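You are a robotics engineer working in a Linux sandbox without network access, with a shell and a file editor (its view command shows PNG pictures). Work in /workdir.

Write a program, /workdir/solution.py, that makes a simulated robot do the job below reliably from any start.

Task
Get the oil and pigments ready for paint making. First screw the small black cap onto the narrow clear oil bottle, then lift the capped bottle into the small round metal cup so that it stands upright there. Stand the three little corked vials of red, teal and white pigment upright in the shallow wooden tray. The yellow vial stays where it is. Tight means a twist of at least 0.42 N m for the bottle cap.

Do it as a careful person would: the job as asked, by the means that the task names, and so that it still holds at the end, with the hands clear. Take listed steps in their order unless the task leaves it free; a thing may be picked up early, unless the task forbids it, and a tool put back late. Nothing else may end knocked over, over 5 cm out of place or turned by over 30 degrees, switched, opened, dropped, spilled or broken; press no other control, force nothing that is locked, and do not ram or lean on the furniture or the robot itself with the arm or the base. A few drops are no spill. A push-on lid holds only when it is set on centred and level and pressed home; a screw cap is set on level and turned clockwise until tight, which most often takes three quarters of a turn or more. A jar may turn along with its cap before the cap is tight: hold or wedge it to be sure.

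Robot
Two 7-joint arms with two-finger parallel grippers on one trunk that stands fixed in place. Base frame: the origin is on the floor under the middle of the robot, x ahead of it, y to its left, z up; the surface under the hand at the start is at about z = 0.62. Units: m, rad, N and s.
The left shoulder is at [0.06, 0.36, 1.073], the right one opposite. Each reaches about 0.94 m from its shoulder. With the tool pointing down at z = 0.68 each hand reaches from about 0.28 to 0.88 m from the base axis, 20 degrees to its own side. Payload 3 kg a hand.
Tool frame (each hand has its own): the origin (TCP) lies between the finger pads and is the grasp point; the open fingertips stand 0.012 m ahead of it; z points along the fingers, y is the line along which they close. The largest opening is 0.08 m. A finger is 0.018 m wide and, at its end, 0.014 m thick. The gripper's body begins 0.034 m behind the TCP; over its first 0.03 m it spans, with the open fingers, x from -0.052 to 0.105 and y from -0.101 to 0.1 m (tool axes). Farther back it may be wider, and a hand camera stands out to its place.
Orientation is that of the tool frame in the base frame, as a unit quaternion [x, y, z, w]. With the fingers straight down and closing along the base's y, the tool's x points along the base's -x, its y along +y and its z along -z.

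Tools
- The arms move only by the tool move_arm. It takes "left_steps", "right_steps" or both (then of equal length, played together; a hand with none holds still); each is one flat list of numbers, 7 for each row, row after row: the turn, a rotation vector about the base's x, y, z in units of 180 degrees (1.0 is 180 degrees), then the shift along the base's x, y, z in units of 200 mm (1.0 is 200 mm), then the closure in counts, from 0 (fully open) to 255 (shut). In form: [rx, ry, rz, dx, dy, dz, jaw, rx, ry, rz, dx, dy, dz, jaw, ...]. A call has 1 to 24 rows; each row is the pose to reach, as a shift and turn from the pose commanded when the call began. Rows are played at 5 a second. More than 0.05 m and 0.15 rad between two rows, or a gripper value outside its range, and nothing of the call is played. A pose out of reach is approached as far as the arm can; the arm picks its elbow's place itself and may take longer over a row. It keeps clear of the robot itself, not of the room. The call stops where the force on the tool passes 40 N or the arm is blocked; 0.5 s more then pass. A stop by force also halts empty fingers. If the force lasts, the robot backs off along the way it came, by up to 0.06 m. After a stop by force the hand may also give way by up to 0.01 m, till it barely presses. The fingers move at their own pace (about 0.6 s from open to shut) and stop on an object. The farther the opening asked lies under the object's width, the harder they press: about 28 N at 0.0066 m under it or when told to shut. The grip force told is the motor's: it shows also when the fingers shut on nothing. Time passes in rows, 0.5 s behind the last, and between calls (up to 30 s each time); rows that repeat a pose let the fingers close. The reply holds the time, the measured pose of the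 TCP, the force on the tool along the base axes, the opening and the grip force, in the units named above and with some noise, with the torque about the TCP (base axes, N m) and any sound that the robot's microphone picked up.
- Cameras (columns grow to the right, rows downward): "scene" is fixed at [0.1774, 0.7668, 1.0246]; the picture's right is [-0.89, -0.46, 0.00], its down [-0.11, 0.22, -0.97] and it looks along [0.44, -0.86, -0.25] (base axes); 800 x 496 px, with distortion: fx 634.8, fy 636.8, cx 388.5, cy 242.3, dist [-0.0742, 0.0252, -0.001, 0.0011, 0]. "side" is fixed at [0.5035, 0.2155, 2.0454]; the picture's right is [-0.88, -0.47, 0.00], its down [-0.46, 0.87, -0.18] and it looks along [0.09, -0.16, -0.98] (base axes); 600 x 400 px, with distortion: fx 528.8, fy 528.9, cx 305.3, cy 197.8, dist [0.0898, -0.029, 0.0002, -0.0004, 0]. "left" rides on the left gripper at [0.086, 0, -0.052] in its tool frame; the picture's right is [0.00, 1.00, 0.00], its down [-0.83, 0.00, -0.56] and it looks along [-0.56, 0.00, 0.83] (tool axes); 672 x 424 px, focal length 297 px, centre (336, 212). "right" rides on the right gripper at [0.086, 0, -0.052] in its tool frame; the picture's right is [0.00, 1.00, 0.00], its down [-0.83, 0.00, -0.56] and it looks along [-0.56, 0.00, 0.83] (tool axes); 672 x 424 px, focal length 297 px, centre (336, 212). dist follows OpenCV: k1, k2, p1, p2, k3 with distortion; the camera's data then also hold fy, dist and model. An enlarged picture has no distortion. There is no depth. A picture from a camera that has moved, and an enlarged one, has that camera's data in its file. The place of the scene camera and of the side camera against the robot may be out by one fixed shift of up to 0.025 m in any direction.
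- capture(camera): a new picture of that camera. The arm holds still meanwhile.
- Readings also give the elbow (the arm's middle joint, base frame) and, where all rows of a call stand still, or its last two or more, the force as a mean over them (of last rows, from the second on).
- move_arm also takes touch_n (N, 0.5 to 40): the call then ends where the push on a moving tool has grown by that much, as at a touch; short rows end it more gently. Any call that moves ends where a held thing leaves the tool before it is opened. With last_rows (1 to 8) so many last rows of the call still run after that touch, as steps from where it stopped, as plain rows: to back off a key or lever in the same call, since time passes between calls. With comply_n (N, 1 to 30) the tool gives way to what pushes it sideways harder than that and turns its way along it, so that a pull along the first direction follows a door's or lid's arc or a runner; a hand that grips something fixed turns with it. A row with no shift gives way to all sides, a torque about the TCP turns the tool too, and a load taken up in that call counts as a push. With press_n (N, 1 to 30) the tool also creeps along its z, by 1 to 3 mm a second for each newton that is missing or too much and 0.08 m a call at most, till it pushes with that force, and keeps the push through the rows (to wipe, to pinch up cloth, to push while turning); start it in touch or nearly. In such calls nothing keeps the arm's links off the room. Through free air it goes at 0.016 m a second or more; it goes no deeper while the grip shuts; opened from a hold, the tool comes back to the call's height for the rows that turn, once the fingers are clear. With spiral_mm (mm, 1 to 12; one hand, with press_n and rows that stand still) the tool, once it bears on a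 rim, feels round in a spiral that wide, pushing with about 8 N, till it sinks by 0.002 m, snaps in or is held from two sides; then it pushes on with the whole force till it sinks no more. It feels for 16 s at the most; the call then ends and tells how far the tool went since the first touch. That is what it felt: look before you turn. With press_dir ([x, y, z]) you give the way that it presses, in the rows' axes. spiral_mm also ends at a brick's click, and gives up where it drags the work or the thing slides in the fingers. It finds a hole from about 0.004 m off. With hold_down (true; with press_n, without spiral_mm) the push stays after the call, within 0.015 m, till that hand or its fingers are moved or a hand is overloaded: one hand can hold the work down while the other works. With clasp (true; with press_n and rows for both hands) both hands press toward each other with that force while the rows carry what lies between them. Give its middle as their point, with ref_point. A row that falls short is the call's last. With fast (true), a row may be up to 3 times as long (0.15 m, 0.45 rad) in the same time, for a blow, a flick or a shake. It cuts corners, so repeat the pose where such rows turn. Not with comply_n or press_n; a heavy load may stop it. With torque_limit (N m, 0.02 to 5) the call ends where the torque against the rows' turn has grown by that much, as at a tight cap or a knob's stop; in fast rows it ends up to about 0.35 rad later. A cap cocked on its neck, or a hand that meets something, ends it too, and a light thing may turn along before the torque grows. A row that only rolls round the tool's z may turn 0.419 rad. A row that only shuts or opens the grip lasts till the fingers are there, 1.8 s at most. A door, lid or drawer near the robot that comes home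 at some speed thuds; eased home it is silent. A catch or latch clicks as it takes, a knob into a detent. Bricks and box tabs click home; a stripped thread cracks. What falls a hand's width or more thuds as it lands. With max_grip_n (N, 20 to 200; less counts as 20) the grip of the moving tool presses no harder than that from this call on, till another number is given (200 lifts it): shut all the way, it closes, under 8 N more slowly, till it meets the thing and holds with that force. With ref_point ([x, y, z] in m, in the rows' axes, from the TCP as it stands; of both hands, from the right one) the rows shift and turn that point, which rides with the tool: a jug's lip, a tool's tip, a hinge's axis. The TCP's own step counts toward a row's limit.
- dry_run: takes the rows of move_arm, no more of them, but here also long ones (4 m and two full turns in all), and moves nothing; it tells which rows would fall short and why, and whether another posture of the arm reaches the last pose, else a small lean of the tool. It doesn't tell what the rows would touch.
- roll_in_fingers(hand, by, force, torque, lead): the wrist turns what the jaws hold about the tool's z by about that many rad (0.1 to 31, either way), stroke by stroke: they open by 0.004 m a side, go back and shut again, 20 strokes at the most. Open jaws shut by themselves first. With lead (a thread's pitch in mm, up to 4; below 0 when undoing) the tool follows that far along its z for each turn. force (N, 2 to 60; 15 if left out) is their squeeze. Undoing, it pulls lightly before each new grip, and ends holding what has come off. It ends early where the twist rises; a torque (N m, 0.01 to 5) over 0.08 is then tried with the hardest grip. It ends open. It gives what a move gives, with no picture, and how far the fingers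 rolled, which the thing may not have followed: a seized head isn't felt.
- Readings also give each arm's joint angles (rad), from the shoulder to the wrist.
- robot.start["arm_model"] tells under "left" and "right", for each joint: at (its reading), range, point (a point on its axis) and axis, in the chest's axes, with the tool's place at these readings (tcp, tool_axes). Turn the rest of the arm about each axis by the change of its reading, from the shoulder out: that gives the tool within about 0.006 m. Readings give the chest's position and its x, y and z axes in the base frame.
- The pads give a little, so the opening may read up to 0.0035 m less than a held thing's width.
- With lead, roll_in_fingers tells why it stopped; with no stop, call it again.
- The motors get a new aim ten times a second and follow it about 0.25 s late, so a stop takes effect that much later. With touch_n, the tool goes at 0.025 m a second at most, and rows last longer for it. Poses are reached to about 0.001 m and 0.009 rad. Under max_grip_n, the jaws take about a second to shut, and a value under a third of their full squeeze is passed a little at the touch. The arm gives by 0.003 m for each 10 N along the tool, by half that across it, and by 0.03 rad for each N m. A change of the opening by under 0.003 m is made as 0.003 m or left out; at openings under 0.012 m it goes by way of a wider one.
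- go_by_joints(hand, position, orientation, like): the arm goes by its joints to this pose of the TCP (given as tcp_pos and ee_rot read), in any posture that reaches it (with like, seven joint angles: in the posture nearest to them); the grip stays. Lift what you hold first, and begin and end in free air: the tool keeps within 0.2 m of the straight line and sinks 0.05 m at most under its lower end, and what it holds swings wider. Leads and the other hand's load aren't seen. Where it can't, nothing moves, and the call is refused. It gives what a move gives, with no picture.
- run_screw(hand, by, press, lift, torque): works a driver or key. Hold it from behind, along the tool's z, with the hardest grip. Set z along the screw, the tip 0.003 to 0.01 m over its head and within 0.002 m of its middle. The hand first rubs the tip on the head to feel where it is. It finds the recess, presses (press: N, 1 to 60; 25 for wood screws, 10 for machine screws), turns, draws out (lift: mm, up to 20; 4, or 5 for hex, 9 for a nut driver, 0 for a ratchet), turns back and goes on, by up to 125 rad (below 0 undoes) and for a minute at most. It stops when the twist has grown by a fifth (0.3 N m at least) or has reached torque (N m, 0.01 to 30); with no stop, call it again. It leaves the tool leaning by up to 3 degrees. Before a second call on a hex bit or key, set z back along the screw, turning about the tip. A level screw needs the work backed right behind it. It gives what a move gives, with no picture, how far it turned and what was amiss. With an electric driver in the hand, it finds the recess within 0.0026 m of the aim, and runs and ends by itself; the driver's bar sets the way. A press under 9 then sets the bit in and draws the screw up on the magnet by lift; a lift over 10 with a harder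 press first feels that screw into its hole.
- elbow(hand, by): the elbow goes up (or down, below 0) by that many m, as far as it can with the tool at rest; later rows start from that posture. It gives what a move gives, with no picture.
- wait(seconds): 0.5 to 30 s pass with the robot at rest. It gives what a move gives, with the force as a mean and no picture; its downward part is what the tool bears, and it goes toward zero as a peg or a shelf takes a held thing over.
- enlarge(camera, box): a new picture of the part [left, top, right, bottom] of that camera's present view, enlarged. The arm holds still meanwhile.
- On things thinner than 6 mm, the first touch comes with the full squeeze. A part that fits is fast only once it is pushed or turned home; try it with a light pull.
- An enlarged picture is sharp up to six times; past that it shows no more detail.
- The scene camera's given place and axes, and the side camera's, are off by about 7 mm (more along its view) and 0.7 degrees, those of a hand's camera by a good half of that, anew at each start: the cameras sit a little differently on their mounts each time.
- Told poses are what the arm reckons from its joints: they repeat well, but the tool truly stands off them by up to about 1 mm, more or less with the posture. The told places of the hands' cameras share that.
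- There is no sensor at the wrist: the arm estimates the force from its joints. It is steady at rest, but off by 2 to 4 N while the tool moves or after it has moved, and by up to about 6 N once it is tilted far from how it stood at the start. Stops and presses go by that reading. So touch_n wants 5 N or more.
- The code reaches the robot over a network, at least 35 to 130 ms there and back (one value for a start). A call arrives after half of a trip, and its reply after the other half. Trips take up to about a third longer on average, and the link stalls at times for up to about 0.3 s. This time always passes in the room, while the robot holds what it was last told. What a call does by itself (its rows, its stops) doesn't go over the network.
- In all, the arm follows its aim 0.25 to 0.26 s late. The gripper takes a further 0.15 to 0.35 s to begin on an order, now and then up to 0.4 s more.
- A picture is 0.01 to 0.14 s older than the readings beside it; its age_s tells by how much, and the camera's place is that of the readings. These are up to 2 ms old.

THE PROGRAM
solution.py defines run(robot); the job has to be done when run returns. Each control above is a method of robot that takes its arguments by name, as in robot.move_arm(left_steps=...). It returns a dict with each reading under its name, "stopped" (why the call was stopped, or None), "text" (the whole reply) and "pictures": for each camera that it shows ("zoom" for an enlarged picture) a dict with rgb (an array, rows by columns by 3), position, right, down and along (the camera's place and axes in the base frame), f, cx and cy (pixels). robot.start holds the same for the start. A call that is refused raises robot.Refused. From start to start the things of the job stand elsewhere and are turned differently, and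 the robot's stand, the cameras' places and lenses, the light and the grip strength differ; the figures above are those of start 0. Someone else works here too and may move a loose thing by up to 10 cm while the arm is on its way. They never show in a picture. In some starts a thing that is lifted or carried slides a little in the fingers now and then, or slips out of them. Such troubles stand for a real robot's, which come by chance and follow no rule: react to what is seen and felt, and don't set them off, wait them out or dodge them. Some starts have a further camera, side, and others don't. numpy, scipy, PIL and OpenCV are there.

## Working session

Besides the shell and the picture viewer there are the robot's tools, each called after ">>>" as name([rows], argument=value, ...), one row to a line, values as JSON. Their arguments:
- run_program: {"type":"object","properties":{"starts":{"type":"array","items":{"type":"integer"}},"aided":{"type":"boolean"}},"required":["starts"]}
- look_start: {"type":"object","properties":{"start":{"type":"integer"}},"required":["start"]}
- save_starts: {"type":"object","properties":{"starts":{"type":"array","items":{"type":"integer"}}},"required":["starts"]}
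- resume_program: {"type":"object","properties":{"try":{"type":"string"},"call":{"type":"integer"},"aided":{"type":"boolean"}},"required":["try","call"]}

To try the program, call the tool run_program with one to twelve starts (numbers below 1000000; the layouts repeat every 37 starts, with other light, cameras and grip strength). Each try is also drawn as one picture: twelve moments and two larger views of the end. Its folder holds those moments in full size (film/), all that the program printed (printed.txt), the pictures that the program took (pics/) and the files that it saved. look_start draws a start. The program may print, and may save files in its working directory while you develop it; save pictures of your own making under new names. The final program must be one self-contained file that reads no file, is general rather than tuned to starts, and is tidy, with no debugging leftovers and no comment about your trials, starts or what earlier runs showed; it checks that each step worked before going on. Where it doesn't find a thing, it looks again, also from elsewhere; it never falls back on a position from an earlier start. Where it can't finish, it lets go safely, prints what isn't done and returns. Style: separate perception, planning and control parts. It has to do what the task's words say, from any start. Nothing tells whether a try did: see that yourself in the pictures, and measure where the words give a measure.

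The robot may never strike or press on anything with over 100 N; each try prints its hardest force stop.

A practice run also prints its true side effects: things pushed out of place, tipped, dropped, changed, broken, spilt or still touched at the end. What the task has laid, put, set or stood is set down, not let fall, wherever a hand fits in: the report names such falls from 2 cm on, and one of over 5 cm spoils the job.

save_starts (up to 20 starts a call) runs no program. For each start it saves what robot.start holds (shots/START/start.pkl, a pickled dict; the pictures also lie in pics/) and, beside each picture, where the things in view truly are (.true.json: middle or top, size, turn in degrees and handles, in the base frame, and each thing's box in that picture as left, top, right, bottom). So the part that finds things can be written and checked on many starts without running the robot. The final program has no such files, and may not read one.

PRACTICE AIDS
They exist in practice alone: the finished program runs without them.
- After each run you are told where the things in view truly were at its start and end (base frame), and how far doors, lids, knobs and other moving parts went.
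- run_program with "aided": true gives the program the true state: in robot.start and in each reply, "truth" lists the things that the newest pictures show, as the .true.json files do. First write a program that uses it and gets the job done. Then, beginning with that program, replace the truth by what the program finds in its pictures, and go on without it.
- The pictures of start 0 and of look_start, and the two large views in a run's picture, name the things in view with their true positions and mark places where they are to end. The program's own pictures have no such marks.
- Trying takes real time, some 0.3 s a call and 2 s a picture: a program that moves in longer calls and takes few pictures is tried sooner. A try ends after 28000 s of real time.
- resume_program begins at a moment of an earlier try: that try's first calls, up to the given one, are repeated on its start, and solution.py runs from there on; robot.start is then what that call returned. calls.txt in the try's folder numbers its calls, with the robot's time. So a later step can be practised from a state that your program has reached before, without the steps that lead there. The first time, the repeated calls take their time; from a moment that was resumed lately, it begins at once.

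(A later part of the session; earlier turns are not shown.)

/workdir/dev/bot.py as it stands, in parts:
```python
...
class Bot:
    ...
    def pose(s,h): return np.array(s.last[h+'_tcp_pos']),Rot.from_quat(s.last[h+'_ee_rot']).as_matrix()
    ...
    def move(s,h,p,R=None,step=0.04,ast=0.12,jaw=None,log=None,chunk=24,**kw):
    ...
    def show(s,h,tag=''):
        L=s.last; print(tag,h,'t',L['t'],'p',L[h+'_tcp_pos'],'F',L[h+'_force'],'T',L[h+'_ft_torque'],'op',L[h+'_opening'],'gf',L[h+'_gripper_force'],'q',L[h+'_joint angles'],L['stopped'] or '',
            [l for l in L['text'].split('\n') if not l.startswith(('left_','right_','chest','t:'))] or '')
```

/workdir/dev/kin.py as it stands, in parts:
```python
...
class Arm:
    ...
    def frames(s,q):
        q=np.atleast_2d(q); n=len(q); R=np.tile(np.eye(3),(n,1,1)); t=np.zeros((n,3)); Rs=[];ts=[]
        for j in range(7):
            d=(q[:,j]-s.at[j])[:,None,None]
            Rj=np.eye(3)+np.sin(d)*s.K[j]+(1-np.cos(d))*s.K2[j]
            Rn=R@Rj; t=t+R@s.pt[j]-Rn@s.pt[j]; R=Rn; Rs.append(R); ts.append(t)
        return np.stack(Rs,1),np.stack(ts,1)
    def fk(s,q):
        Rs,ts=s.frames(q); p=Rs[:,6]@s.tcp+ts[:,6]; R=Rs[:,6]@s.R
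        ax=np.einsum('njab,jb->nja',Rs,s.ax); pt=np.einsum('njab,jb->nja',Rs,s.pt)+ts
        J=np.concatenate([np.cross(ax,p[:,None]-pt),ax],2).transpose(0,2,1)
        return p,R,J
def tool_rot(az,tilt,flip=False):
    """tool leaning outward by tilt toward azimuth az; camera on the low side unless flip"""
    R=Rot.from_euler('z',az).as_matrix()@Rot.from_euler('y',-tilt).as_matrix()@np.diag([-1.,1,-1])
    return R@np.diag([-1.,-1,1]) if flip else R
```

>>> run_program(starts=[10], aided=true)

```text
start 10: the program ran to its end; ended at 76 s after 86 calls; force stops 0; side effects: none; picture: runs/004_start10/film.png
truly, at the start (base frame, m): linseed oil bottle middle [0.554, -0.032, 0.704], turned -37.0 degrees; medium cup middle [0.785, 0.011, 0.65], turned -111.0 degrees; pigment vial middle [0.567, -0.21, 0.648], turned -145.0 degrees; vial tray middle [0.792, -0.136, 0.635], turned 11.0 degrees; pigment vial middle [0.777, -0.354, 0.648], turned 40.0 degrees; pigment vial middle [0.57, -0.481, 0.648], turned 58.0 degrees; desk fan vanes middle [0.855, 0.257, 0.885], turned to 0.0 degrees (shut 0.0, open 180.0); bottle cap middle [0.61, 0.06, 0.628], turned 0.0 degrees; desk fan middle [0.895, 0.272, 0.819], turned -70.0 degrees; desk fan speed dial middle [0.829, 0.248, 0.667], turned to 0.0 degrees (shut 0.0, open 120.0); desk fan plug middle [1.078, 0.05, 0.8], turned -90.0 degrees
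truly, at the end (base frame, m): linseed oil bottle middle [0.554, -0.032, 0.704], turned -37.0 degrees; medium cup middle [0.785, 0.011, 0.65], turned -111.0 degrees; pigment vial middle [0.567, -0.21, 0.648], turned -145.0 degrees; vial tray middle [0.792, -0.136, 0.635], turned 11.0 degrees; pigment vial middle [0.777, -0.354, 0.648], turned 40.0 degrees; pigment vial middle [0.57, -0.481, 0.648], turned 58.0 degrees; bottle cap middle [0.61, 0.06, 0.628], turned 0.0 degrees; blue paint swatch middle [0.493, 0.61, 0.852], turned -90.0 degrees; light box dimmer dial middle [0.566, 0.67, 0.895], turned to 0.0 degrees (shut 0.0, open 120.0); desk fan vanes middle [0.855, 0.257, 0.885], turned to 0.0 degrees (shut 0.0, open 180.0); top plan chest drawer middle [0.649, -0.03, 0.532], slid to 0.0 (shut 0.0, open 0.613); desk fan speed dial middle [0.829, 0.248, 0.667], turned to 0.0 degrees (shut 0.0, open 120.0); desk fan middle [0.895, 0.272, 0.819], turned -70.0 degrees
truly, parts that move: desk fan vanes turns from 0 (shut) to 180 (open) degrees: 0 at the start, 0 to 0 on the way, 0 at the end; desk fan speed dial turns from 0 (shut) to 120 (open) degrees: 0 at the start, 0 to 0 on the way, 0 at the end; top plan chest drawer slides from 0 (shut) to 613 (open) mm: 0 at the start, 0 to 0 on the way, 0 at the end; radio volume knob turns from 0 (shut) to 270 (open) degrees: 0 at the start, 0 to 0 on the way, 0 at the end; radio tuning knob turns from 0 (shut) to 270 (open) degrees: 0 at the start, 0 to 0 on the way, 0 at the end; light box dimmer dial turns from 0 (shut) to 120 (open) degrees: 0 at the start, 0 to 0 on the way, 0 at the end
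7, 0.677, -0.016, 1.525, 0.01, 0.941, 0.7]  ["right joints allow a turn about the tool's z of: [1.745, -4.712]"]
([0.6, 0.1, 0.9], 60, 0) right t 33.5 p [0.6004, 0.0998, 0.9] F [-0.8, 0.9, 0.0] T [0.02, -0.1, 0.2] op 0.08 gf 0.0 q [0.562, 0.688, 0.178, 1.524, -0.136, 0.941, -0.272]  ["right joints allow a turn about the tool's z of: [2.793, -3.665]"]
([0.8, -0.1, 0.88], 20, 45) right t 38.2 p [0.8001, -0.0997, 0.8802] F [-0.6, -0.6, -0.2] T [0.11, -0.03, 0.23] op 0.08 gf 0.0 q [0.319, 0.815, 0.021, 1.71, -0.002, -0.168, -0.019]  ["right joints allow a turn about the tool's z of: [3.316, -4.712]"]
([0.88, -0.05, 0.88], 20, 50) right t 40.1 p [0.8796, -0.0498, 0.8799] F [-1.5, -1.5, -1.1] T [0.08, -0.2, 0.24] op 0.08 gf 0.0 q [0.377, 1.11, -0.021, 1.189, 0.019, -0.026, 0.009]  ["right joints allow a turn about the tool's z of: [2.793, -4.363]"]
([0.5, -0.3, 0.9], 60, 45) right t 47.0 p [0.5005, -0.2986, 0.9003] F [-0.4, -1.5, -0.6] T [0.18, -0.11, 0.19] op 0.08 gf 0.1 q [-1.665, 0.984, 1.264, 2.7, -1.052, 0.154, -0.583]  ["right joints allow a turn about the tool's z of: [4.363, -3.142]"]
([0.4, -0.3, 0.9], -60, 45) right t 55.1 p [0.4743, -0.3018, 0.9022] F [0.1, -0.4, -2.0] T [0.2, -0.2, 0.06] op 0.08 gf 0.1 q [-1.424, 0.532, 1.367, 2.985, 0.014, -0.574, -0.782]  ['right hand out of reach, approached as far as the arm can: row 1 (row 1: joint 6 at its end (1 is at the shoulder); short by 0.005 m and 0.105 rad)', "right joints allow a turn about the tool's z of: [2.967, -3.142]"]
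([0.4, -0.3, 0.9], 0, 45) right t 59.8 p [0.4746, -0.3015, 0.9023] F [-0.5, -0.4, 0.7] T [-0.14, -0.05, 0.21] op 0.08 gf 0.1 q [-1.726, 1.009, 1.426, 2.637, -0.447, 0.62, -1.422]  ["right joints allow a turn about the tool's z of: [4.363, -2.618]"]
([0.5, -0.1, 0.9], 90, 45) right t 67.7 p [0.5751, -0.1017, 0.9035] F [-1.7, 2.1, 0.3] T [-0.37, -0.3, 0.26] op 0.08 gf 0.0 q [-0.403, 1.232, 1.23, 1.372, -0.572, 1.84, -2.257]  ["right joints allow a turn about the tool's z of: [4.887, -1.571]"]
([0.45, 0.1, 0.9], 90, 90) right t 72.3 p [0.5246, 0.0989, 0.9028] F [-1.7, 1.1, 2.7] T [-0.37, -0.52, -0.03] op 0.08 gf 0.0 q [-0.321, 1.459, 1.337, 1.496, -0.358, 1.288, -2.615]  ["right joints allow a turn about the tool's z of: [5.236, -1.047]"]
([0.45, 0.1, 0.9], 60, 90) right t 75.5 p [0.5251, 0.0981, 0.9028] F [-1.3, -0.7, 1.8] T [-0.21, -0.14, -0.05] op 0.08 gf 0.0 q [-0.534, 1.389, 1.292, 1.948, -0.394, 0.59, -2.307]  ["right joints allow a turn about the tool's z of: [5.236, -1.571]"]
```

```bash
cd /workdir/runs/004_start10; head -28 printed.txt | cut -c1-330; cd /workdir; python3 - <<'E'
import pickle,sys,numpy as np
sys.path.insert(0,'dev'); from kin import *
np.set_printoptions(precision=2,suppress=True,linewidth=200)
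log,st=pickle.load(open('runs/004_start10/log.pkl','rb'))
A={h:Arm(st,h) for h in('left','right')}
prev=None
for h,q,(p,R),(pc,Rc) in log:
    pf,Rf,J=A[h].fk(q)
    n=np.linalg.svd(J[0])[2][-1]; n*=np.sign(n[0])
    print(h[0],q,'fkerr %.1f'%(1000*np.linalg.norm(pf[0]-p)),'p',p, 'null step %.3f of %.3f'%((q-prev)@n,np.linalg.norm(q-prev)) if prev is not None else '')
    prev=q
E
```

```text
goj right t 6.2 p [0.5505, -0.1995, 0.9498] F [-0.8, -0.9, 1.7] T [-0.09, -0.18, 0.13] op 0.08 gf 0.0 q [0.307, 0.075, 0.007, 2.318, 0.0, 0.749, -0.03]  
False 0.665 0 rt: row 1 (row 1: the arm is stretched; short by 0.229 m and 0.0 rad; no clear posture reaches the last pose from here)
False 0.665 20 rt: row 1 (row 1: the arm is stretched; short by 0.185 m and 0.122 rad; no clear posture reaches the last pose from here)
False 0.665 35 rt: row 1 (row 1: the arm is stretched; short by 0.157 m and 0.175 rad; no clear posture reaches the last pose from here)
False 0.665 50 rt: row 1 (row 1: the arm is stretched; short by 0.141 m and 0.209 rad; no clear posture reaches the last pose from here)
False 0.665 60 rt: row 1 (row 1: the arm is stretched; short by 0.138 m and 0.262 rad; no clear posture reaches the last pose from here)
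False 0.8 0 rt: row 1 (row 1: the arm is stretched; short by 0.202 m and 0.0 rad; no clear posture reaches the last pose from here)
False 0.8 20 rt: row 1 (row 1: the arm is stretched; short by 0.154 m and 0.105 rad; no clear posture reaches the last pose from here)
False 0.8 35 rt: row 1 (row 1: the arm is stretched; short by 0.12 m and 0.14 rad; no clear posture reaches the last pose from here)
False 0.8 50 rt: row 1 (row 1: the arm is stretched; short by 0.098 m and 0.175 rad; no clear posture reaches the last pose from here)
False 0.8 60 rt: row 1 (row 1: the arm is stretched; short by 0.093 m and 0.175 rad; no clear posture reaches the last pose from here)
goj right t 11.0 p [0.5494, -0.1997, 0.9497] F [-0.1, 0.1, 1.3] T [0.03, 0.01, 0.21] op 0.08 gf 0.0 q [2.023, -0.92, -1.58, 2.238, -1.037, 1.176, -2.484]  
True 0.665 0 rt: row 1 (row 1: joint 1 at its end (1 is at the shoulder); short by 0.27 m and 0.0 rad; no clear posture reaches the last pose from here)
True 0.665 20 rt: row 1 (row 1: joint 1, 2 at its end (1 is at the shoulder); short by 0.228 m and 0.14 rad; no clear posture reaches the last pose from here)
True 0.665 35 rt: row 1 (row 1: joint 1, 2 at its end (1 is at the shoulder); short by 0.2 m and 0.227 rad; no clear posture reaches the last pose from here)
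True 0.665 50 rt: row 1 (row 1: joint 1, 2 at its end (1 is at the shoulder); short by 0.183 m and 0.279 rad; no clear posture reaches the last pose from here)
True 0.665 60 rt: row 1 (row 1: joint 1, 2 at its end (1 is at the shoulder); short by 0.177 m and 0.332 rad; no clear posture reaches the last pose from here)
True 0.8 0 rt: row 1 (row 1: joint 1 at its end (1 is at the shoulder); short by 0.241 m and 0.0 rad; no clear posture reaches the last pose from here)
True 0.8 20 rt: row 1 (row 1: joint 1 at its end (1 is at the shoulder); short by 0.199 m and 0.14 rad; no clear posture reaches the last pose from here)
True 0.8 35 rt: row 1 (row 1: joint 1 at its end (1 is at the shoulder); short by 0.166 m and 0.209 rad; no clear posture reaches the last pose from here)
True 0.8 50 rt: row 1 (row 1: joint 1, 2 at its end (1 is at the shoulder); short by 0.14 m and 0.227 rad; no clear posture reaches the last pose from here)
True 0.8 60 rt: row 1 (row 1: joint 1, 2 at its end (1 is at the shoulder); short by 0.131 m and 0.262 rad; no clear posture reaches the last pose from here)
goj right t 16.3 p [0.5499, -0.2001, 0.9499] F [0.5, 1.0, 0.3] T [-0.1, 0.02, 0.25] op 0.08 gf 0.1 q [0.487, 0.077, -0.173, 2.316, 0.016, 0.754, 0.309]  
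([0.4, -0.4, 0.9], 0, 0) right t 20.0 p [0.4, -0.3997, 0.9003] F [1.3, 2.9, 0.4] T [-0.24, 0.23, 0.24] op 0.08 gf 0.2 q [0.206, -0.297, -0.375, 2.899, -0.211, 0.527, 0.03]  ["right joints allow a turn about the tool's z of: [2.269, -4.189]"]
([0.6, 0.1, 0.9], 0, 0) right t 28.1 p [0.5995, 0.0994, 0.9001] F [-0.2, 0.6, 0.6] T [0.01, 0.02, 0.11] op 0.08 gf 0.1 q [0.717, 0.677, -0.016, 1.525, 0.01, 0.941, 0.7]  ["right joints allow a turn about the tool's z of: [1.745, -4.712]"]
([0.6, 0.1, 0.9], 60, 0) right t 33.5 p [0.6004, 0.0998, 0.9] F [-0.8, 0.9, 0.0] T [0.02, -0.1, 0.2] op 0.08 gf 0.0 q [0.562, 0.688, 0.178, 1.524, -0.136, 0.941, -0.272]  ["right joints allow a turn about the tool's z of: [2.793, -3.665]"]
([0.8, -0.1, 0.88], 20, 45) right t 38.2 p [0.8001, -0.0997, 0.8802] F [-0.6, -0.6, -0.2] T [0.11, -0.03, 0.23] op 0.08 gf 0.0 q [0.319, 0.815, 0.021, 1.71, -0.002, -0.168, -0.019]  ["right joints allow a turn about the tool's z of: [3.316, -4.712]"]
([0.88, -0.05, 0.88], 20, 50) right t 40.1 p [0.8796, -0.0498, 0.8799] F [-1.5, -1.5, -1.1] T [0.08, -0.2, 0.24] op 0.08 gf 0.0 q [0.377, 1.11, -0.021, 1.189, 0.019, -0.026, 0.009]  ["right joints allow a turn about the tool's z of: [2.793, -4.363]"]
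l [ 0.23  0.13  0.07  2.13 -0.01  0.87  0.31] fkerr 0.9 p [0.6  0.19 0.99] 
l [ 0.17 -0.15  0.02  2.41  0.01  0.87  0.18] fkerr 0.7 p [0.52 0.27 1.01] null step -0.020 of 0.427
l [ 0.1  -0.45 -0.07  2.63 -0.03  0.96  0.05] fkerr 0.6 p [0.45 0.35 1.03] null step -0.008 of 0.413
l [ 0.03 -0.64 -0.14  2.72 -0.09  1.05 -0.04] fkerr 0.6 p [0.4  0.4  1.05] null step 0.002 of 0.277
r [ 0.44 -0.05 -0.21  2.52 -0.02  0.67  0.24] fkerr 0.8 p [ 0.51 -0.26  0.94] null step 0.345 of 0.890
r [ 0.37 -0.16 -0.27  2.69 -0.07  0.6   0.17] fkerr 1.0 p [ 0.46 -0.31  0.92] null step -0.006 of 0.249
r [ 0.27 -0.26 -0.34  2.84 -0.16  0.55  0.08] fkerr 0.9 p [ 0.42 -0.37  0.91] null step -0.002 of 0.248
r [ 0.21 -0.3  -0.38  2.9  -0.21  0.53  0.03] fkerr 0.3 p [ 0.4 -0.4  0.9] null step -0.002 of 0.130
r [ 0.33 -0.2  -0.26  2.81 -0.11  0.53  0.17] fkerr 0.7 p [ 0.43 -0.33  0.9 ] null step -0.004 of 0.271
r [ 0.42 -0.09 -0.17  2.69 -0.04  0.54  0.28] fkerr 0.6 p [ 0.46 -0.26  0.9 ] null step -0.004 of 0.253
r [ 0.48  0.04 -0.09  2.53  0.    0.58  0.39] fkerr 0.6 p [ 0.49 -0.19  0.9 ] null step -0.009 of 0.258
r [ 0.53  0.17 -0.04  2.34  0.01  0.63  0.49] fkerr 0.5 p [ 0.51 -0.11  0.9 ] null step -0.014 of 0.268
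r [ 0.63  0.32 -0.05  2.12  0.02  0.71  0.56] fkerr 0.8 p [ 0.54 -0.04  0.9 ] null step 0.066 of 0.308
r [ 0.68  0.48 -0.03  1.85  0.02  0.81  0.64] fkerr 0.7 p [0.57 0.03 0.9 ] null step -0.011 of 0.335
r [ 0.72  0.68 -0.02  1.52  0.01  0.94  0.7 ] fkerr 1.2 p [0.6 0.1 0.9] null step -0.007 of 0.411
r [ 0.68  0.68  0.03  1.52 -0.02  0.94  0.48] fkerr 0.6 p [0.6 0.1 0.9] null step -0.002 of 0.224
r [ 0.65  0.68  0.07  1.52 -0.06  0.94  0.28] fkerr 0.6 p [0.6 0.1 0.9] null step -0.002 of 0.218
r [ 0.62  0.68  0.11  1.52 -0.09  0.94  0.06] fkerr 1.3 p [0.6 0.1 0.9] null step -0.001 of 0.226
r [ 0.58  0.69  0.15  1.52 -0.12  0.95 -0.16] fkerr 1.0 p [0.6 0.1 0.9] null step -0.001 of 0.225
r [ 0.56  0.69  0.18  1.52 -0.14  0.94 -0.27] fkerr 1.3 p [0.6 0.1 0.9] null step -0.001 of 0.121
r [ 0.5   0.64  0.13  1.67 -0.12  0.67 -0.21] fkerr 0.8 p [0.64 0.06 0.9 ] null step -0.007 of 0.329
r [ 0.44  0.64  0.1   1.76 -0.1   0.4  -0.16] fkerr 0.6 p [0.69 0.01 0.89] null step -0.007 of 0.294
r [ 0.4   0.68  0.05  1.78 -0.07  0.15 -0.1 ] fkerr 0.8 p [ 0.73 -0.03  0.89] null step -0.012 of 0.268
r [ 0.34  0.76  0.03  1.75 -0.03 -0.07 -0.04] fkerr 1.0 p [ 0.78 -0.08  0.88] null step -0.005 of 0.260
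r [ 0.32  0.81  0.02  1.71 -0.   -0.17 -0.02] fkerr 0.7 p [ 0.8  -0.1   0.88] null step -0.002 of 0.126
r [ 0.36  0.99 -0.01  1.4   0.01 -0.09 -0.  ] fkerr 0.4 p [ 0.85 -0.07  0.88] null step 0.007 of 0.375
r [ 0.38  1.11 -0.02  1.19  0.02 -0.03  0.01] fkerr 0.8 p [ 0.88 -0.05  0.88] null step 0.001 of 0.246
r [ 0.15  0.89  0.22  1.64 -0.11 -0.21 -0.14] fkerr 0.6 p [ 0.82 -0.09  0.88] null step -0.074 of 0.658
r [-0.14  0.76  0.43  1.94 -0.29 -0.29 -0.21] fkerr 0.3 p [ 0.75 -0.13  0.89] null step -0.032 of 0.533
r [-0.45  0.69  0.62  2.19 -0.5  -0.32 -0.24] fkerr 0.5 p [ 0.69 -0.17  0.89] null step -0.014 of 0.487
r [-0.8   0.68  0.82  2.38 -0.75 -0.28 -0.26] fkerr 1.0 p [ 0.63 -0.22  0.89] null step 0.020 of 0.522
r [-1.24  0.78  1.06  2.54 -0.99 -0.14 -0.34] fkerr 0.7 p [ 0.56 -0.26  0.9 ] null step 0.087 of 0.604
r [-1.67  0.98  1.26  2.7  -1.05  0.15 -0.58] fkerr 0.2 p [ 0.5 -0.3  0.9] null step -0.103 of 0.664
r [-1.44  0.56  1.08  2.79 -1.   -0.32 -0.29] fkerr 0.5 p [ 0.49 -0.3   0.9 ] null step 0.382 of 0.765
r [-1.28  0.39  1.09  2.94 -0.47 -0.56 -0.43] fkerr 0.9 p [ 0.48 -0.3   0.9 ] null step -0.238 of 0.659
r [-1.36  0.46  1.22  2.97 -0.24 -0.57 -0.61] fkerr 0.4 p [ 0.48 -0.3   0.9 ] null step -0.328 of 0.332
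r [-1.42  0.56  1.35  2.98  0.01 -0.57 -0.83] fkerr 0.6 p [ 0.48 -0.3   0.9 ] null step -0.373 of 0.375
r [-1.41  0.56  1.35  2.98  0.02 -0.58 -0.82] fkerr 0.6 p [ 0.48 -0.3   0.9 ] null step 0.003 of 0.019
r [-1.43  0.55  1.36  2.98  0.01 -0.56 -0.81] fkerr 0.6 p [ 0.47 -0.3   0.9 ] null step 0.003 of 0.028
r [-1.43  0.55  1.37  2.98  0.02 -0.57 -0.81] fkerr 0.5 p [ 0.48 -0.3   0.9 ] null step -0.001 of 0.014
r [-1.42  0.54  1.37  2.98  0.03 -0.58 -0.8 ] fkerr 0.8 p [ 0.47 -0.3   0.9 ] null step 0.002 of 0.017
r [-1.42  0.53  1.37  2.98  0.01 -0.57 -0.78] fkerr 0.4 p [ 0.47 -0.3   0.9 ] null step 0.023 of 0.026
r [-1.62  0.62  1.41  2.95 -0.2  -0.32 -0.91] fkerr 0.7 p [ 0.47 -0.3   0.9 ] null step 0.038 of 0.419
r [-1.73  0.76  1.42  2.88 -0.35 -0.04 -1.05] fkerr 0.4 p [ 0.47 -0.3   0.9 ] null step 0.046 of 0.395
r [-1.77  0.88  1.42  2.8  -0.42  0.24 -1.2 ] fkerr 1.1 p [ 0.47 -0.3   0.9 ] null step -0.035 of 0.357
r [-1.75  0.98  1.43  2.69 -0.44  0.5  -1.35] fkerr 0.7 p [ 0.47 -0.3   0.9 ] null step -0.026 of 0.338
r [-1.73  1.01  1.43  2.64 -0.45  0.62 -1.42] fkerr 0.6 p [ 0.47 -0.3   0.9 ] null step -0.004 of 0.153
r [-1.55  1.05  1.41  2.5  -0.44  0.8  -1.52] fkerr 0.5 p [ 0.49 -0.27  0.9 ] null step -0.002 of 0.304
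r [-1.38  1.09  1.38  2.35 -0.44  0.96 -1.61] fkerr 0.7 p [ 0.5  -0.24  0.9 ] null step 0.002 of 0.303
r [-1.2   1.12  1.36  2.19 -0.44  1.13 -1.72] fkerr 0.3 p [ 0.52 -0.22  0.9 ] null step 0.004 of 0.316
r [-1.01  1.15  1.33  2.01 -0.46  1.31 -1.83] fkerr 0.8 p [ 0.53 -0.19  0.9 ] null step 0.007 of 0.334
r [-0.82  1.18  1.31  1.81 -0.48  1.49 -1.96] fkerr 0.8 p [ 0.55 -0.16  0.9 ] null step 0.008 of 0.351
r [-0.61  1.2   1.27  1.6  -0.52  1.67 -2.09] fkerr 1.2 p [ 0.56 -0.13  0.9 ] null step 0.010 of 0.376
r [-0.4   1.23  1.23  1.37 -0.57  1.84 -2.26] fkerr 0.6 p [ 0.58 -0.1   0.9 ] null step 0.011 of 0.401
r [-0.42  1.32  1.32  1.43 -0.56  1.69 -2.3 ] fkerr 0.3 p [ 0.56 -0.04  0.9 ] null step -0.030 of 0.208
r [-0.41  1.41  1.36  1.47 -0.52  1.54 -2.38] fkerr 1.1 p [0.55 0.01 0.9 ] null step 0.019 of 0.206
r [-0.36  1.48  1.38  1.49 -0.46  1.38 -2.5 ] fkerr 0.5 p [0.53 0.07 0.9 ] null step 0.074 of 0.227
r [-0.32  1.46  1.34  1.5  -0.36  1.29 -2.62] fkerr 1.0 p [0.52 0.1  0.9 ] null step 0.151 of 0.189
r [-0.44  1.45  1.33  1.7  -0.37  1.01 -2.5 ] fkerr 1.0 p [0.52 0.1  0.9 ] null step -0.001 of 0.385
r [-0.51  1.41  1.31  1.87 -0.38  0.73 -2.37] fkerr 0.6 p [0.52 0.1  0.9 ] null step -0.005 of 0.359
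r [-0.53  1.39  1.29  1.95 -0.39  0.59 -2.31] fkerr 0.4 p [0.53 0.1  0.9 ] null step -0.002 of 0.178
```

```bash
cd /workdir; cat > dev/geo.py <<'E'
import json,numpy as np,cv2
def load(f):
    c=json.load(open(f.replace('.png','.json'))); c={k:(np.array(v) if isinstance(v,list) else v) for k,v in c.items()}
    c['rgb']=cv2.imread(f)[:,:,::-1].copy(); return c
def ray(c,u,v): return c['along']+c['right']*(u-c['cx'])/c['f']+c['down']*(v-c['cy'])/c['f']
def onplane(c,u,v,n,P):
    d=ray(c,u,v); return c['position']+d*((np.array(P)-c['position'])@n)/(d@n)
def proj(c,P):
    d=np.atleast_2d(P)-c['position']; z=d@c['along']; x=d@c['right']/z; y=d@c['down']/z
    if 'dist' in c:
        k1,k2,p1,p2,k3=c['dist']; r=x*x+y*y; g=1+k1*r+k2*r*r+k3*r**3
        x,y=x*g+2*p1*x*y+p2*(r+2*x*x),y*g+p1*(r+2*y*y)+2*p2*x*y
    return np.stack([c['cx']+c['f']*x,c['cy']+c.get('fy',c['f'])*y],1)
E
python3 - <<'E'
import sys; sys.path.insert(0,'/workdir/dev')
from geo import *
np.set_printoptions(precision=4,suppress=True)
k=800/660
c=load('/workdir/runs/003_start10/pics/006_zoom.png'); tcp=np.array([0.6694,0.1153,0.9619])
def m(name,u,v,dy):
    p=onplane(c,(u-1320)*k,(v-411)*k,np.array([0,1.,0]),tcp+[0,dy,0])-tcp; print(name,'tool x %.4f z %.4f'%(-p[0],-p[2]))
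m('tipL',1657,728,0.054);m('tipR',1691,728,0.054)
m('bodyBL',1622,672,0.1);m('bodyBR',1706,672,0.1);m('bodyTL',1596,505,0.1);m('bodyTR',1712,503,0.1)
m('box TL',1558,542,0.02);m('box BL',1566,607,0.02);m('box BR',1608,607,0.02)
for u,v in[(1822,518),(1863,551),(1843,585),(1800,548)]: m('cam',u,v,0.012)
m('stalk',1718,505,0)
# bottle profile
c=load('/workdir/runs/003_start10/pics/001_zoom.png'); B=np.array([0.554,-0.032,0.62])
n=c['position']-B; n[2]=0; n/=np.linalg.norm(n); s=np.cross([0,0,1],n)
def w(name,u0,u1,v,ox=0,oy=0):
    a=onplane(c,(u0-ox)*k,(v-oy)*k,n,B); b=onplane(c,(u1-ox)*k,(v-oy)*k,n,B); print(name,'dia %.4f z %.4f'%(np.linalg.norm(a-b),(a[2]+b[2])/2-0.62))
w('top',314,379,20);w('ring',307,386,56);w('shoulder',274,417,140);w('foot',277,409,328)
c=load('/workdir/runs/003_start10/pics/004_zoom.png')
w('top',441,566,479,0,411);w('ring',428,577,542,0,411);w('sh',365,636,705,0,411)
B=np.array([0.567,-0.21,0.62]); n=c['position']-B; n[2]=0; n/=np.linalg.norm(n)
w('corktop',322,386,504,0,411);w('corkbot',324,386,537,0,411);w('bodytop',315,396,545,0,411);w('foot',319,396,668,0,411)
c=load('/workdir/runs/003_start10/pics/002_zoom.png');B=np.array([0.785,0.011,0.62])
z=np.array([0,0,1.]);
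for a,b in [((872,120),(1136,78)),((880,119),(1127,79))]:
    print(np.linalg.norm(onplane(c,(a[0]-660)*k,a[1]*k,z,[0,0,0.68])-onplane(c,(b[0]-660)*k,b[1]*k,z,[0,0,0.68])))
E
```

```text
tipL tool x -0.0043 z -0.0011
tipR tool x 0.0136 z 0.0003
bodyBL tool x -0.0147 z -0.0523
bodyBR tool x 0.0227 z -0.0500
bodyTL tool x -0.0173 z -0.1254
bodyTR tool x 0.0296 z -0.1249
box TL tool x -0.0466 z -0.0931
box BL tool x -0.0473 z -0.0589
box BR tool x -0.0257 z -0.0579
cam tool x 0.0909 z -0.0993
cam tool x 0.1140 z -0.0807
cam tool x 0.1032 z -0.0621
cam tool x 0.0789 z -0.0836
stalk tool x 0.0362 z -0.1054
top dia 0.0277 z 0.1811
ring dia 0.0341 z 0.1631
shoulder dia 0.0635 z 0.1194
foot dia 0.0626 z 0.0119
top dia 0.0283 z 0.1799
ring dia 0.0341 z 0.1632
sh dia 0.0638 z 0.1182
corktop dia 0.0188 z 0.0689
corkbot dia 0.0183 z 0.0576
bodytop dia 0.0240 z 0.0548
foot dia 0.0233 z 0.0112
0.08242152071452473
0.07710115709410578
```

```bash
cd /workdir; cat >> dev/kin.py <<'E'

def unit(v): return v/np.linalg.norm(v)
def link_balls(A):
    """(link index, centre at the reference posture, radius)"""
    S,E3,E,W,F=A.pt[0],A.pt[2],A.pt[3],A.pt[4],A.pt[6]
    f=A.ax[4]*np.sign(A.ax[4]@(W-E)); t=A.R[:,2]; o=unit(F-W-((F-W)@t)*t); b=np.cross(o,t); y=A.R[:,1]
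    B=[(2,S+(E3-S)*k,0.07) for k in(0,0.35,0.7)]+[(3,E+A.ax[3]*k,0.065) for k in(-0.05,0.05)]
    B+=[(3,W-f*k,0.062) for k in(0.37,0.30)]+[(4,W-0.23*f,0.06),(4,W-0.17*f+0.045*b,0.055),(4,W-0.12*f+0.085*b,0.04),(4,W-0.06*f+0.09*b,0.042),(4,W+0.08*b,0.058)]
    B+=[(5,W,0.056),(5,W+0.088*o-0.035*t,0.056),(5,W+0.088*o+0.015*t,0.054)]
    B+=[(6,W+0.088*o+0.07*t,0.05),(6,W+0.088*o+0.085*t+0.06*y,0.03)]
    return B
E
python3 - <<'E'
import sys,pickle; sys.path.insert(0,'/workdir/dev')
from geo import *; from kin import *
log,st=pickle.load(open('/workdir/runs/004_start10/log.pkl','rb'))
import glob
out=[]
for f in sorted(glob.glob('/workdir/runs/004_start10/pics/*.png'))[-2:]:
    c=load(f); im=c['rgb'][:,:,::-1].copy()
    for h in('left','right'):
        A=Arm(st,h); q=[l[1] for l in log if l[0]==h][-1]; Rs,ts=A.frames(q)
        for j,p,r in link_balls(A):
            P=Rs[0,j]@p+ts[0,j]; z=(P-c['position'])@c['along']
            if z>0.1:
                u=proj(c,P)[0]; cv2.circle(im,(int(u[0]),int(u[1])),int(r*c['f']/z),(0,255,0),1)
    out.append(cv2.resize(im,(900,int(900*im.shape[0]/im.shape[1]))))
h=max(o.shape[0] for o in out)
cv2.imwrite('/workdir/pics/m.png',np.hstack([np.pad(o,((0,h-o.shape[0]),(0,0),(0,0))) for o in out]))
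E
```

```text
(no output)
```

View /workdir/pics/m.png

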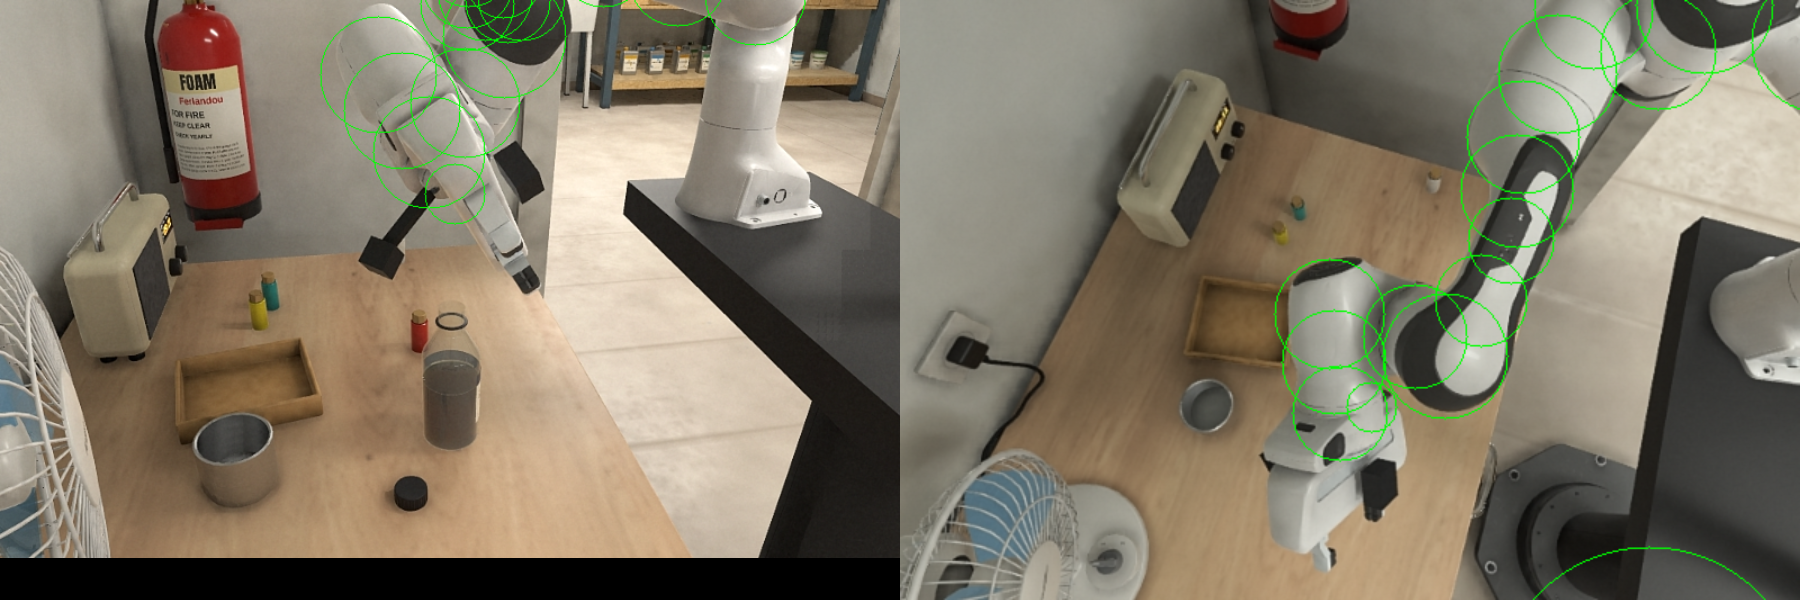

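```bash
cd /workdir; cat >> dev/kin.py <<'E'
def ik(A,P,R,Q,iters=60,margin=0.08):
    Q=np.array(Q,float); lo,hi=A.lim[:,0]+margin,A.lim[:,1]-margin; lo=lo.copy(); lo[3]=0.5
    for _ in range(iters):
        p,r,J=A.fk(Q)
        e=np.concatenate([P-p,0.3*Rot.from_matrix(R@r.transpose(0,2,1)).as_rotvec()],1); J=J.copy(); J[:,3:]*=0.3
        for k in range(2):
            d=np.einsum('nij,ni->nj',J,np.linalg.solve(J@J.transpose(0,2,1)+1e-4*np.eye(6),e[...,None])[...,0])
            if k==0: J*=~(((Q<=lo)&(d<0))|((Q>=hi)&(d>0)))[:,None,:]
        d*=np.minimum(1,0.3/(np.abs(d).max(1,keepdims=True)+1e-9))
        Q=np.clip(Q+d,lo,hi)
    return Q,np.linalg.norm(e,axis=1)
E
python3 - <<'E'
import sys,pickle,time; sys.path.insert(0,'/workdir/dev')
from kin import *
np.set_printoptions(precision=2,suppress=True,linewidth=200)
st=pickle.load(open('/workdir/shots/6/start.pkl','rb'))
A=Arm(st,'right'); B=link_balls(A); D=np.radians
rng=np.random.default_rng(0)
for az in (45,60,75,90,105,120):
  for flip,tilt,z in((True,88,0.69),(False,80,0.72)):
    n=300; Q0=np.tile([0.5,0.7,0,1.9,0,1.2,-0.5],(n,1))+rng.normal(size=(n,7))*[0.5,0.2,0.6,0.2,1.5,0.5,1.5]
    t=time.time();Q,e=ik(A,np.array([0.519,0.197,z]),tool_rot(D(az),D(tilt),flip),Q0)
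    Rs,ts=A.frames(Q); low=np.min([(Rs[:,j]@p+ts[:,j])[:,2]-r for j,p,r in B],0)-0.62
    mg=np.minimum(Q-A.lim[:,0],A.lim[:,1]-Q).min(1)
    ok=e<1e-3; sc=np.where(ok,np.minimum(low,0.02)*30+np.minimum(mg,0.4)-0.1*abs(Q[:,2]),-9); i=sc.argmax()
    print(az,flip,ok.sum(),Q[i],'low %.3f mg %.2f'%(low[i],mg[i]),'t %.2f'%(time.time()-t))
E
```

```text
45 True 251 [ 1.53  1.36 -0.62  1.63 -2.6   1.04  0.41] low 0.022 mg 0.26 t 0.10
45 False 51 [ 1.79  1.48 -0.92  1.65 -2.62  0.72 -2.4 ] low 0.074 mg 0.24 t 0.10
60 True 245 [ 0.21  1.36  0.63  1.61  2.5   0.99 -0.37] low 0.022 mg 0.36 t 0.10
60 False 91 [ 0.29  1.18  0.56  1.68  2.67  0.86 -3.46] low 0.074 mg 0.19 t 0.10
75 True 176 [0.62 1.2  0.13 1.59 2.46 1.18 0.12] low 0.022 mg 0.40 t 0.10
75 False 121 [ 0.65  1.06  0.13  1.67  2.46  0.99 -2.97] low 0.074 mg 0.40 t 0.10
90 True 182 [ 0.69  1.24 -0.    1.49  2.2   1.28  0.33] low 0.022 mg 0.49 t 0.10
90 False 162 [ 0.72  1.1  -0.    1.59  2.16  1.12 -2.76] low 0.074 mg 0.63 t 0.10
105 True 202 [0.63 1.33 0.   1.3  1.88 1.36 0.49] low 0.022 mg 0.40 t 0.10
105 False 214 [ 0.67  1.17 -0.01  1.43  1.84  1.22 -2.62] low 0.074 mg 0.56 t 0.10
120 True 220 [0.6  1.49 0.   0.99 1.61 1.5  0.66] low 0.022 mg 0.24 t 0.10
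120 False 206 [ 0.62  1.3   0.    1.19  1.54  1.37 -2.48] low 0.074 mg 0.43 t 0.11
```

```bash
cd /workdir; cat > solution.py <<'E'
import sys; sys.path.insert(0,'/workdir/dev')
import numpy as np, pickle
from kin import *; from bot import *
np.set_printoptions(precision=4,suppress=True,linewidth=200)
D=np.radians
def tr(r,name): 
    return [t for t in r['truth'] if t['name']==name]
def run(robot):
    b=Bot(robot); st=robot.start
    bot=np.array(tr(st,'linseed oil bottle')[0]['centre']); cap=np.array(tr(st,'bottle cap')[0]['centre'])
    def truth():
        r=robot.capture(camera='scene'); print('   truth',[(t['name'],t['centre'],t['yaw'],t['tilt'],t['foot_top_z']) for t in r['truth'] if t['name'] in('linseed oil bottle','bottle cap')])
    b.move('left',[cap[0],cap[1],0.95],tool_rot(0,0)); b.show('left')
    b.move('left',[cap[0],cap[1],0.72]); robot.capture(camera='left')
    b.move('left',[cap[0],cap[1],0.634],step=0.02); b.show('left'); robot.capture(camera='left')
    b.move('left',[cap[0],cap[1],0.634],jaw=255); b.show('left','closed')
    b.move('left',[cap[0],cap[1],0.95]); b.show('left'); robot.capture(camera='left'); truth()
    b.move('left',[0.55,0.3,0.95])
    R=tool_rot(D(90),D(88),True); G=np.array([bot[0],bot[1]-0.004,0.688])
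    b.goj('right',G+[0,-0.07,0.17],R,like=[0.69,0.9,0,1.6,2.2,1.28,0.33]); b.show('right','goj')
    b.move('right',G+[0,-0.07,0]); b.show('right','down'); robot.capture(camera='right')
    b.move('right',G,step=0.015); b.show('right','in'); truth()
    b.move('right',G,jaw=255); b.show('right','closed'); truth()
    R0=tool_rot(D(130),0)
    b.move('left',[bot[0],bot[1],0.83],R0); b.show('left','over'); robot.capture(camera='left')
    robot.enlarge(camera='left',box=[236,230,436,400])
    b.move('left',[bot[0],bot[1],0.806],step=0.01); b.last=robot.wait(seconds=0.5); b.show('left','near')
    b.move('left',[bot[0],bot[1],0.78],step=0.002,touch_n=6); b.show('left','touch'); truth()
    b.last=robot.wait(seconds=0.5); b.show('left','wait')
    for k in range(14):
        p,Rc=b.cmd['left']
        b.move('left',p,Rot.from_euler('z',-D(20)).as_matrix()@Rc,ast=0.12,press_n=6,torque_limit=0.6); b.cmd['left']=(b.pose('left')[0],b.cmd['left'][1]); b.show('left','turn %d'%k); b.show('right','     ')
        if k%4==3: truth()
        if b.last['stopped']: break
    truth()
E
```

```text
(no output)
```

>>> run_program(starts=[6], aided=true)

```text
start 6: the program ran to its end; ended at 47 s after 43 calls; force stops 0; side effects: oil bottle is still touched; oil bottle/cap is still touched; picture: runs/005_start6/film.png
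truly, at the start (base frame, m): linseed oil bottle middle [0.519, 0.197, 0.704], turned -11.0 degrees; medium cup middle [0.892, 0.048, 0.65], turned -94.0 degrees; pigment vial middle [0.515, -0.154, 0.648], turned -75.0 degrees; vial tray middle [0.695, -0.02, 0.635], turned -17.0 degrees; pigment vial middle [0.568, -0.127, 0.648], turned -132.0 degrees; pigment vial middle [0.847, -0.051, 0.648], turned 18.0 degrees; desk fan vanes middle [0.855, 0.307, 0.885], turned to 0.0 degrees (shut 0.0, open 180.0); bottle cap middle [0.61, 0.11, 0.628], turned 0.0 degrees; desk fan speed dial middle [0.829, 0.298, 0.667], turned to 0.0 degrees (shut 0.0, open 120.0); desk fan middle [0.895, 0.322, 0.819], turned -70.0 degrees
truly, at the end (base frame, m): linseed oil bottle middle [0.518, 0.198, 0.704], turned -11.0 degrees; medium cup middle [0.892, 0.048, 0.65], turned -94.0 degrees; pigment vial middle [0.514, -0.143, 0.631], turned -2.0 degrees; vial tray middle [0.695, -0.02, 0.635], turned -17.0 degrees; pigment vial middle [0.568, -0.127, 0.648], turned -132.0 degrees; pigment vial middle [0.847, -0.051, 0.648], turned 18.0 degrees; bottle cap middle [0.519, 0.196, 0.796], turned -150.0 degrees; top plan chest drawer middle [0.649, 0.02, 0.532], slid to 0.0 (shut 0.0, open 0.613); desk fan speed dial middle [0.829, 0.298, 0.667], turned to 0.0 degrees (shut 0.0, open 120.0); second plan chest drawer middle [0.649, 0.02, 0.431], slid to 0.0 (shut 0.0, open 0.613); desk fan vanes middle [0.855, 0.307, 0.885], turned to 0.0 degrees (shut 0.0, open 180.0); desk fan middle [0.895, 0.322, 0.819], turned -70.0 degrees; third plan chest drawer middle [0.649, 0.02, 0.33], slid to 0.0 (shut 0.0, open 0.613)
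truly, parts that move: desk fan vanes turns from 0 (shut) to 180 (open) degrees: 0 at the start, 0 to 0 on the way, 0 at the end; desk fan speed dial turns from 0 (shut) to 120 (open) degrees: 0 at the start, 0 to 0 on the way, 0 at the end; top plan chest drawer slides from 0 (shut) to 613 (open) mm: 0 at the start, 0 to 0 on the way, 0 at the end; second plan chest drawer slides from 0 (shut) to 613 (open) mm: 0 at the start, 0 to 0 on the way, 0 at the end; third plan chest drawer slides from 0 (shut) to 613 (open) mm: 0 at the start, 0 to 0 on the way, 0 at the end; fourth plan chest drawer slides from 0 (shut) to 613 (open) mm: 0 at the start, 0 to 0 on the way, 0 at the end
w a turn about the tool's z of: [3.142, -4.014]", 'hardest press of base, trunk or arm so far: 32 N', 'stops so far: 1']
      right t 43.3 p [0.5179, 0.1926, 0.6869] F [0.6, -1.4, 2.4] T [-0.38, 0.02, -0.11] op 0.0619 gf 37.8 q [0.469, 1.271, 0.251, 1.47, 1.995, 1.131, 0.255]  ["left joints allow a turn about the tool's z of: [3.142, -4.014]", 'hardest press of base, trunk or arm so far: 32 N', 'stops so far: 1']
turn 11 left t 44.5 p [0.5196, 0.1963, 0.8024] F [-1.8, -1.4, 7.2] T [-0.1, 0.25, -0.04] op 0.0324 gf 37.8 q [0.391, 0.36, -0.042, 2.421, 0.045, 0.367, -1.616]  ["left joints allow a turn about the tool's z of: [2.793, -4.363]", 'hardest press of base, trunk or arm so far: 32 N', 'stops so far: 1']
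      right t 44.5 p [0.5181, 0.1924, 0.6868] F [1.3, 0.0, 2.3] T [-0.19, 0.06, -0.11] op 0.0619 gf 38.4 q [0.469, 1.272, 0.251, 1.47, 1.995, 1.134, 0.257]  ["left joints allow a turn about the tool's z of: [2.793, -4.363]", 'hardest press of base, trunk or arm so far: 32 N', 'stops so far: 1']
   truth [('linseed oil bottle', [0.518, 0.197, 0.704], -11.0, 0, [0.62, 0.788]), ('bottle cap', [0.52, 0.197, 0.796], -110.0, 0, [0.788, 0.804])]
turn 12 left t 45.7 p [0.519, 0.1965, 0.8024] F [-0.9, -0.1, 7.3] T [-0.16, 0.01, 0.0] op 0.0324 gf 38.0 q [0.302, 0.358, 0.035, 2.426, -0.023, 0.36, -1.916]  ["left joints allow a turn about the tool's z of: [2.443, -4.712]", 'hardest press of base, trunk or arm so far: 32 N', 'stops so far: 1']
      right t 45.7 p [0.518, 0.1925, 0.6868] F [1.3, 0.3, 2.2] T [-0.27, 0.09, -0.05] op 0.0619 gf 38.4 q [0.469, 1.271, 0.251, 1.47, 1.995, 1.133, 0.255]  ["left joints allow a turn about the tool's z of: [2.443, -4.712]", 'hardest press of base, trunk or arm so far: 32 N', 'stops so far: 1']
turn 13 left t 46.9 p [0.5193, 0.1959, 0.8024] F [-0.3, -0.7, 6.9] T [-0.19, 0.19, 0.03] op 0.0324 gf 37.7 q [0.222, 0.361, 0.105, 2.423, -0.099, 0.365, -2.206]  ["left joints allow a turn about the tool's z of: [2.094, -5.061]", 'hardest press of base, trunk or arm so far: 32 N', 'stops so far: 1']
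      right t 46.9 p [0.5179, 0.1925, 0.6868] F [0.7, -0.4, 2.6] T [-0.36, 0.01, -0.11] op 0.0619 gf 38.3 q [0.469, 1.271, 0.251, 1.47, 1.995, 1.133, 0.255]  ["left joints allow a turn about the tool's z of: [2.094, -5.061]", 'hardest press of base, trunk or arm so far: 32 N', 'stops so far: 1']
   truth [('linseed oil bottle', [0.518, 0.198, 0.704], -11.0, 0, [0.62, 0.788]), ('bottle cap', [0.519, 0.196, 0.796], -150.0, 0, [0.788, 0.804])]
```

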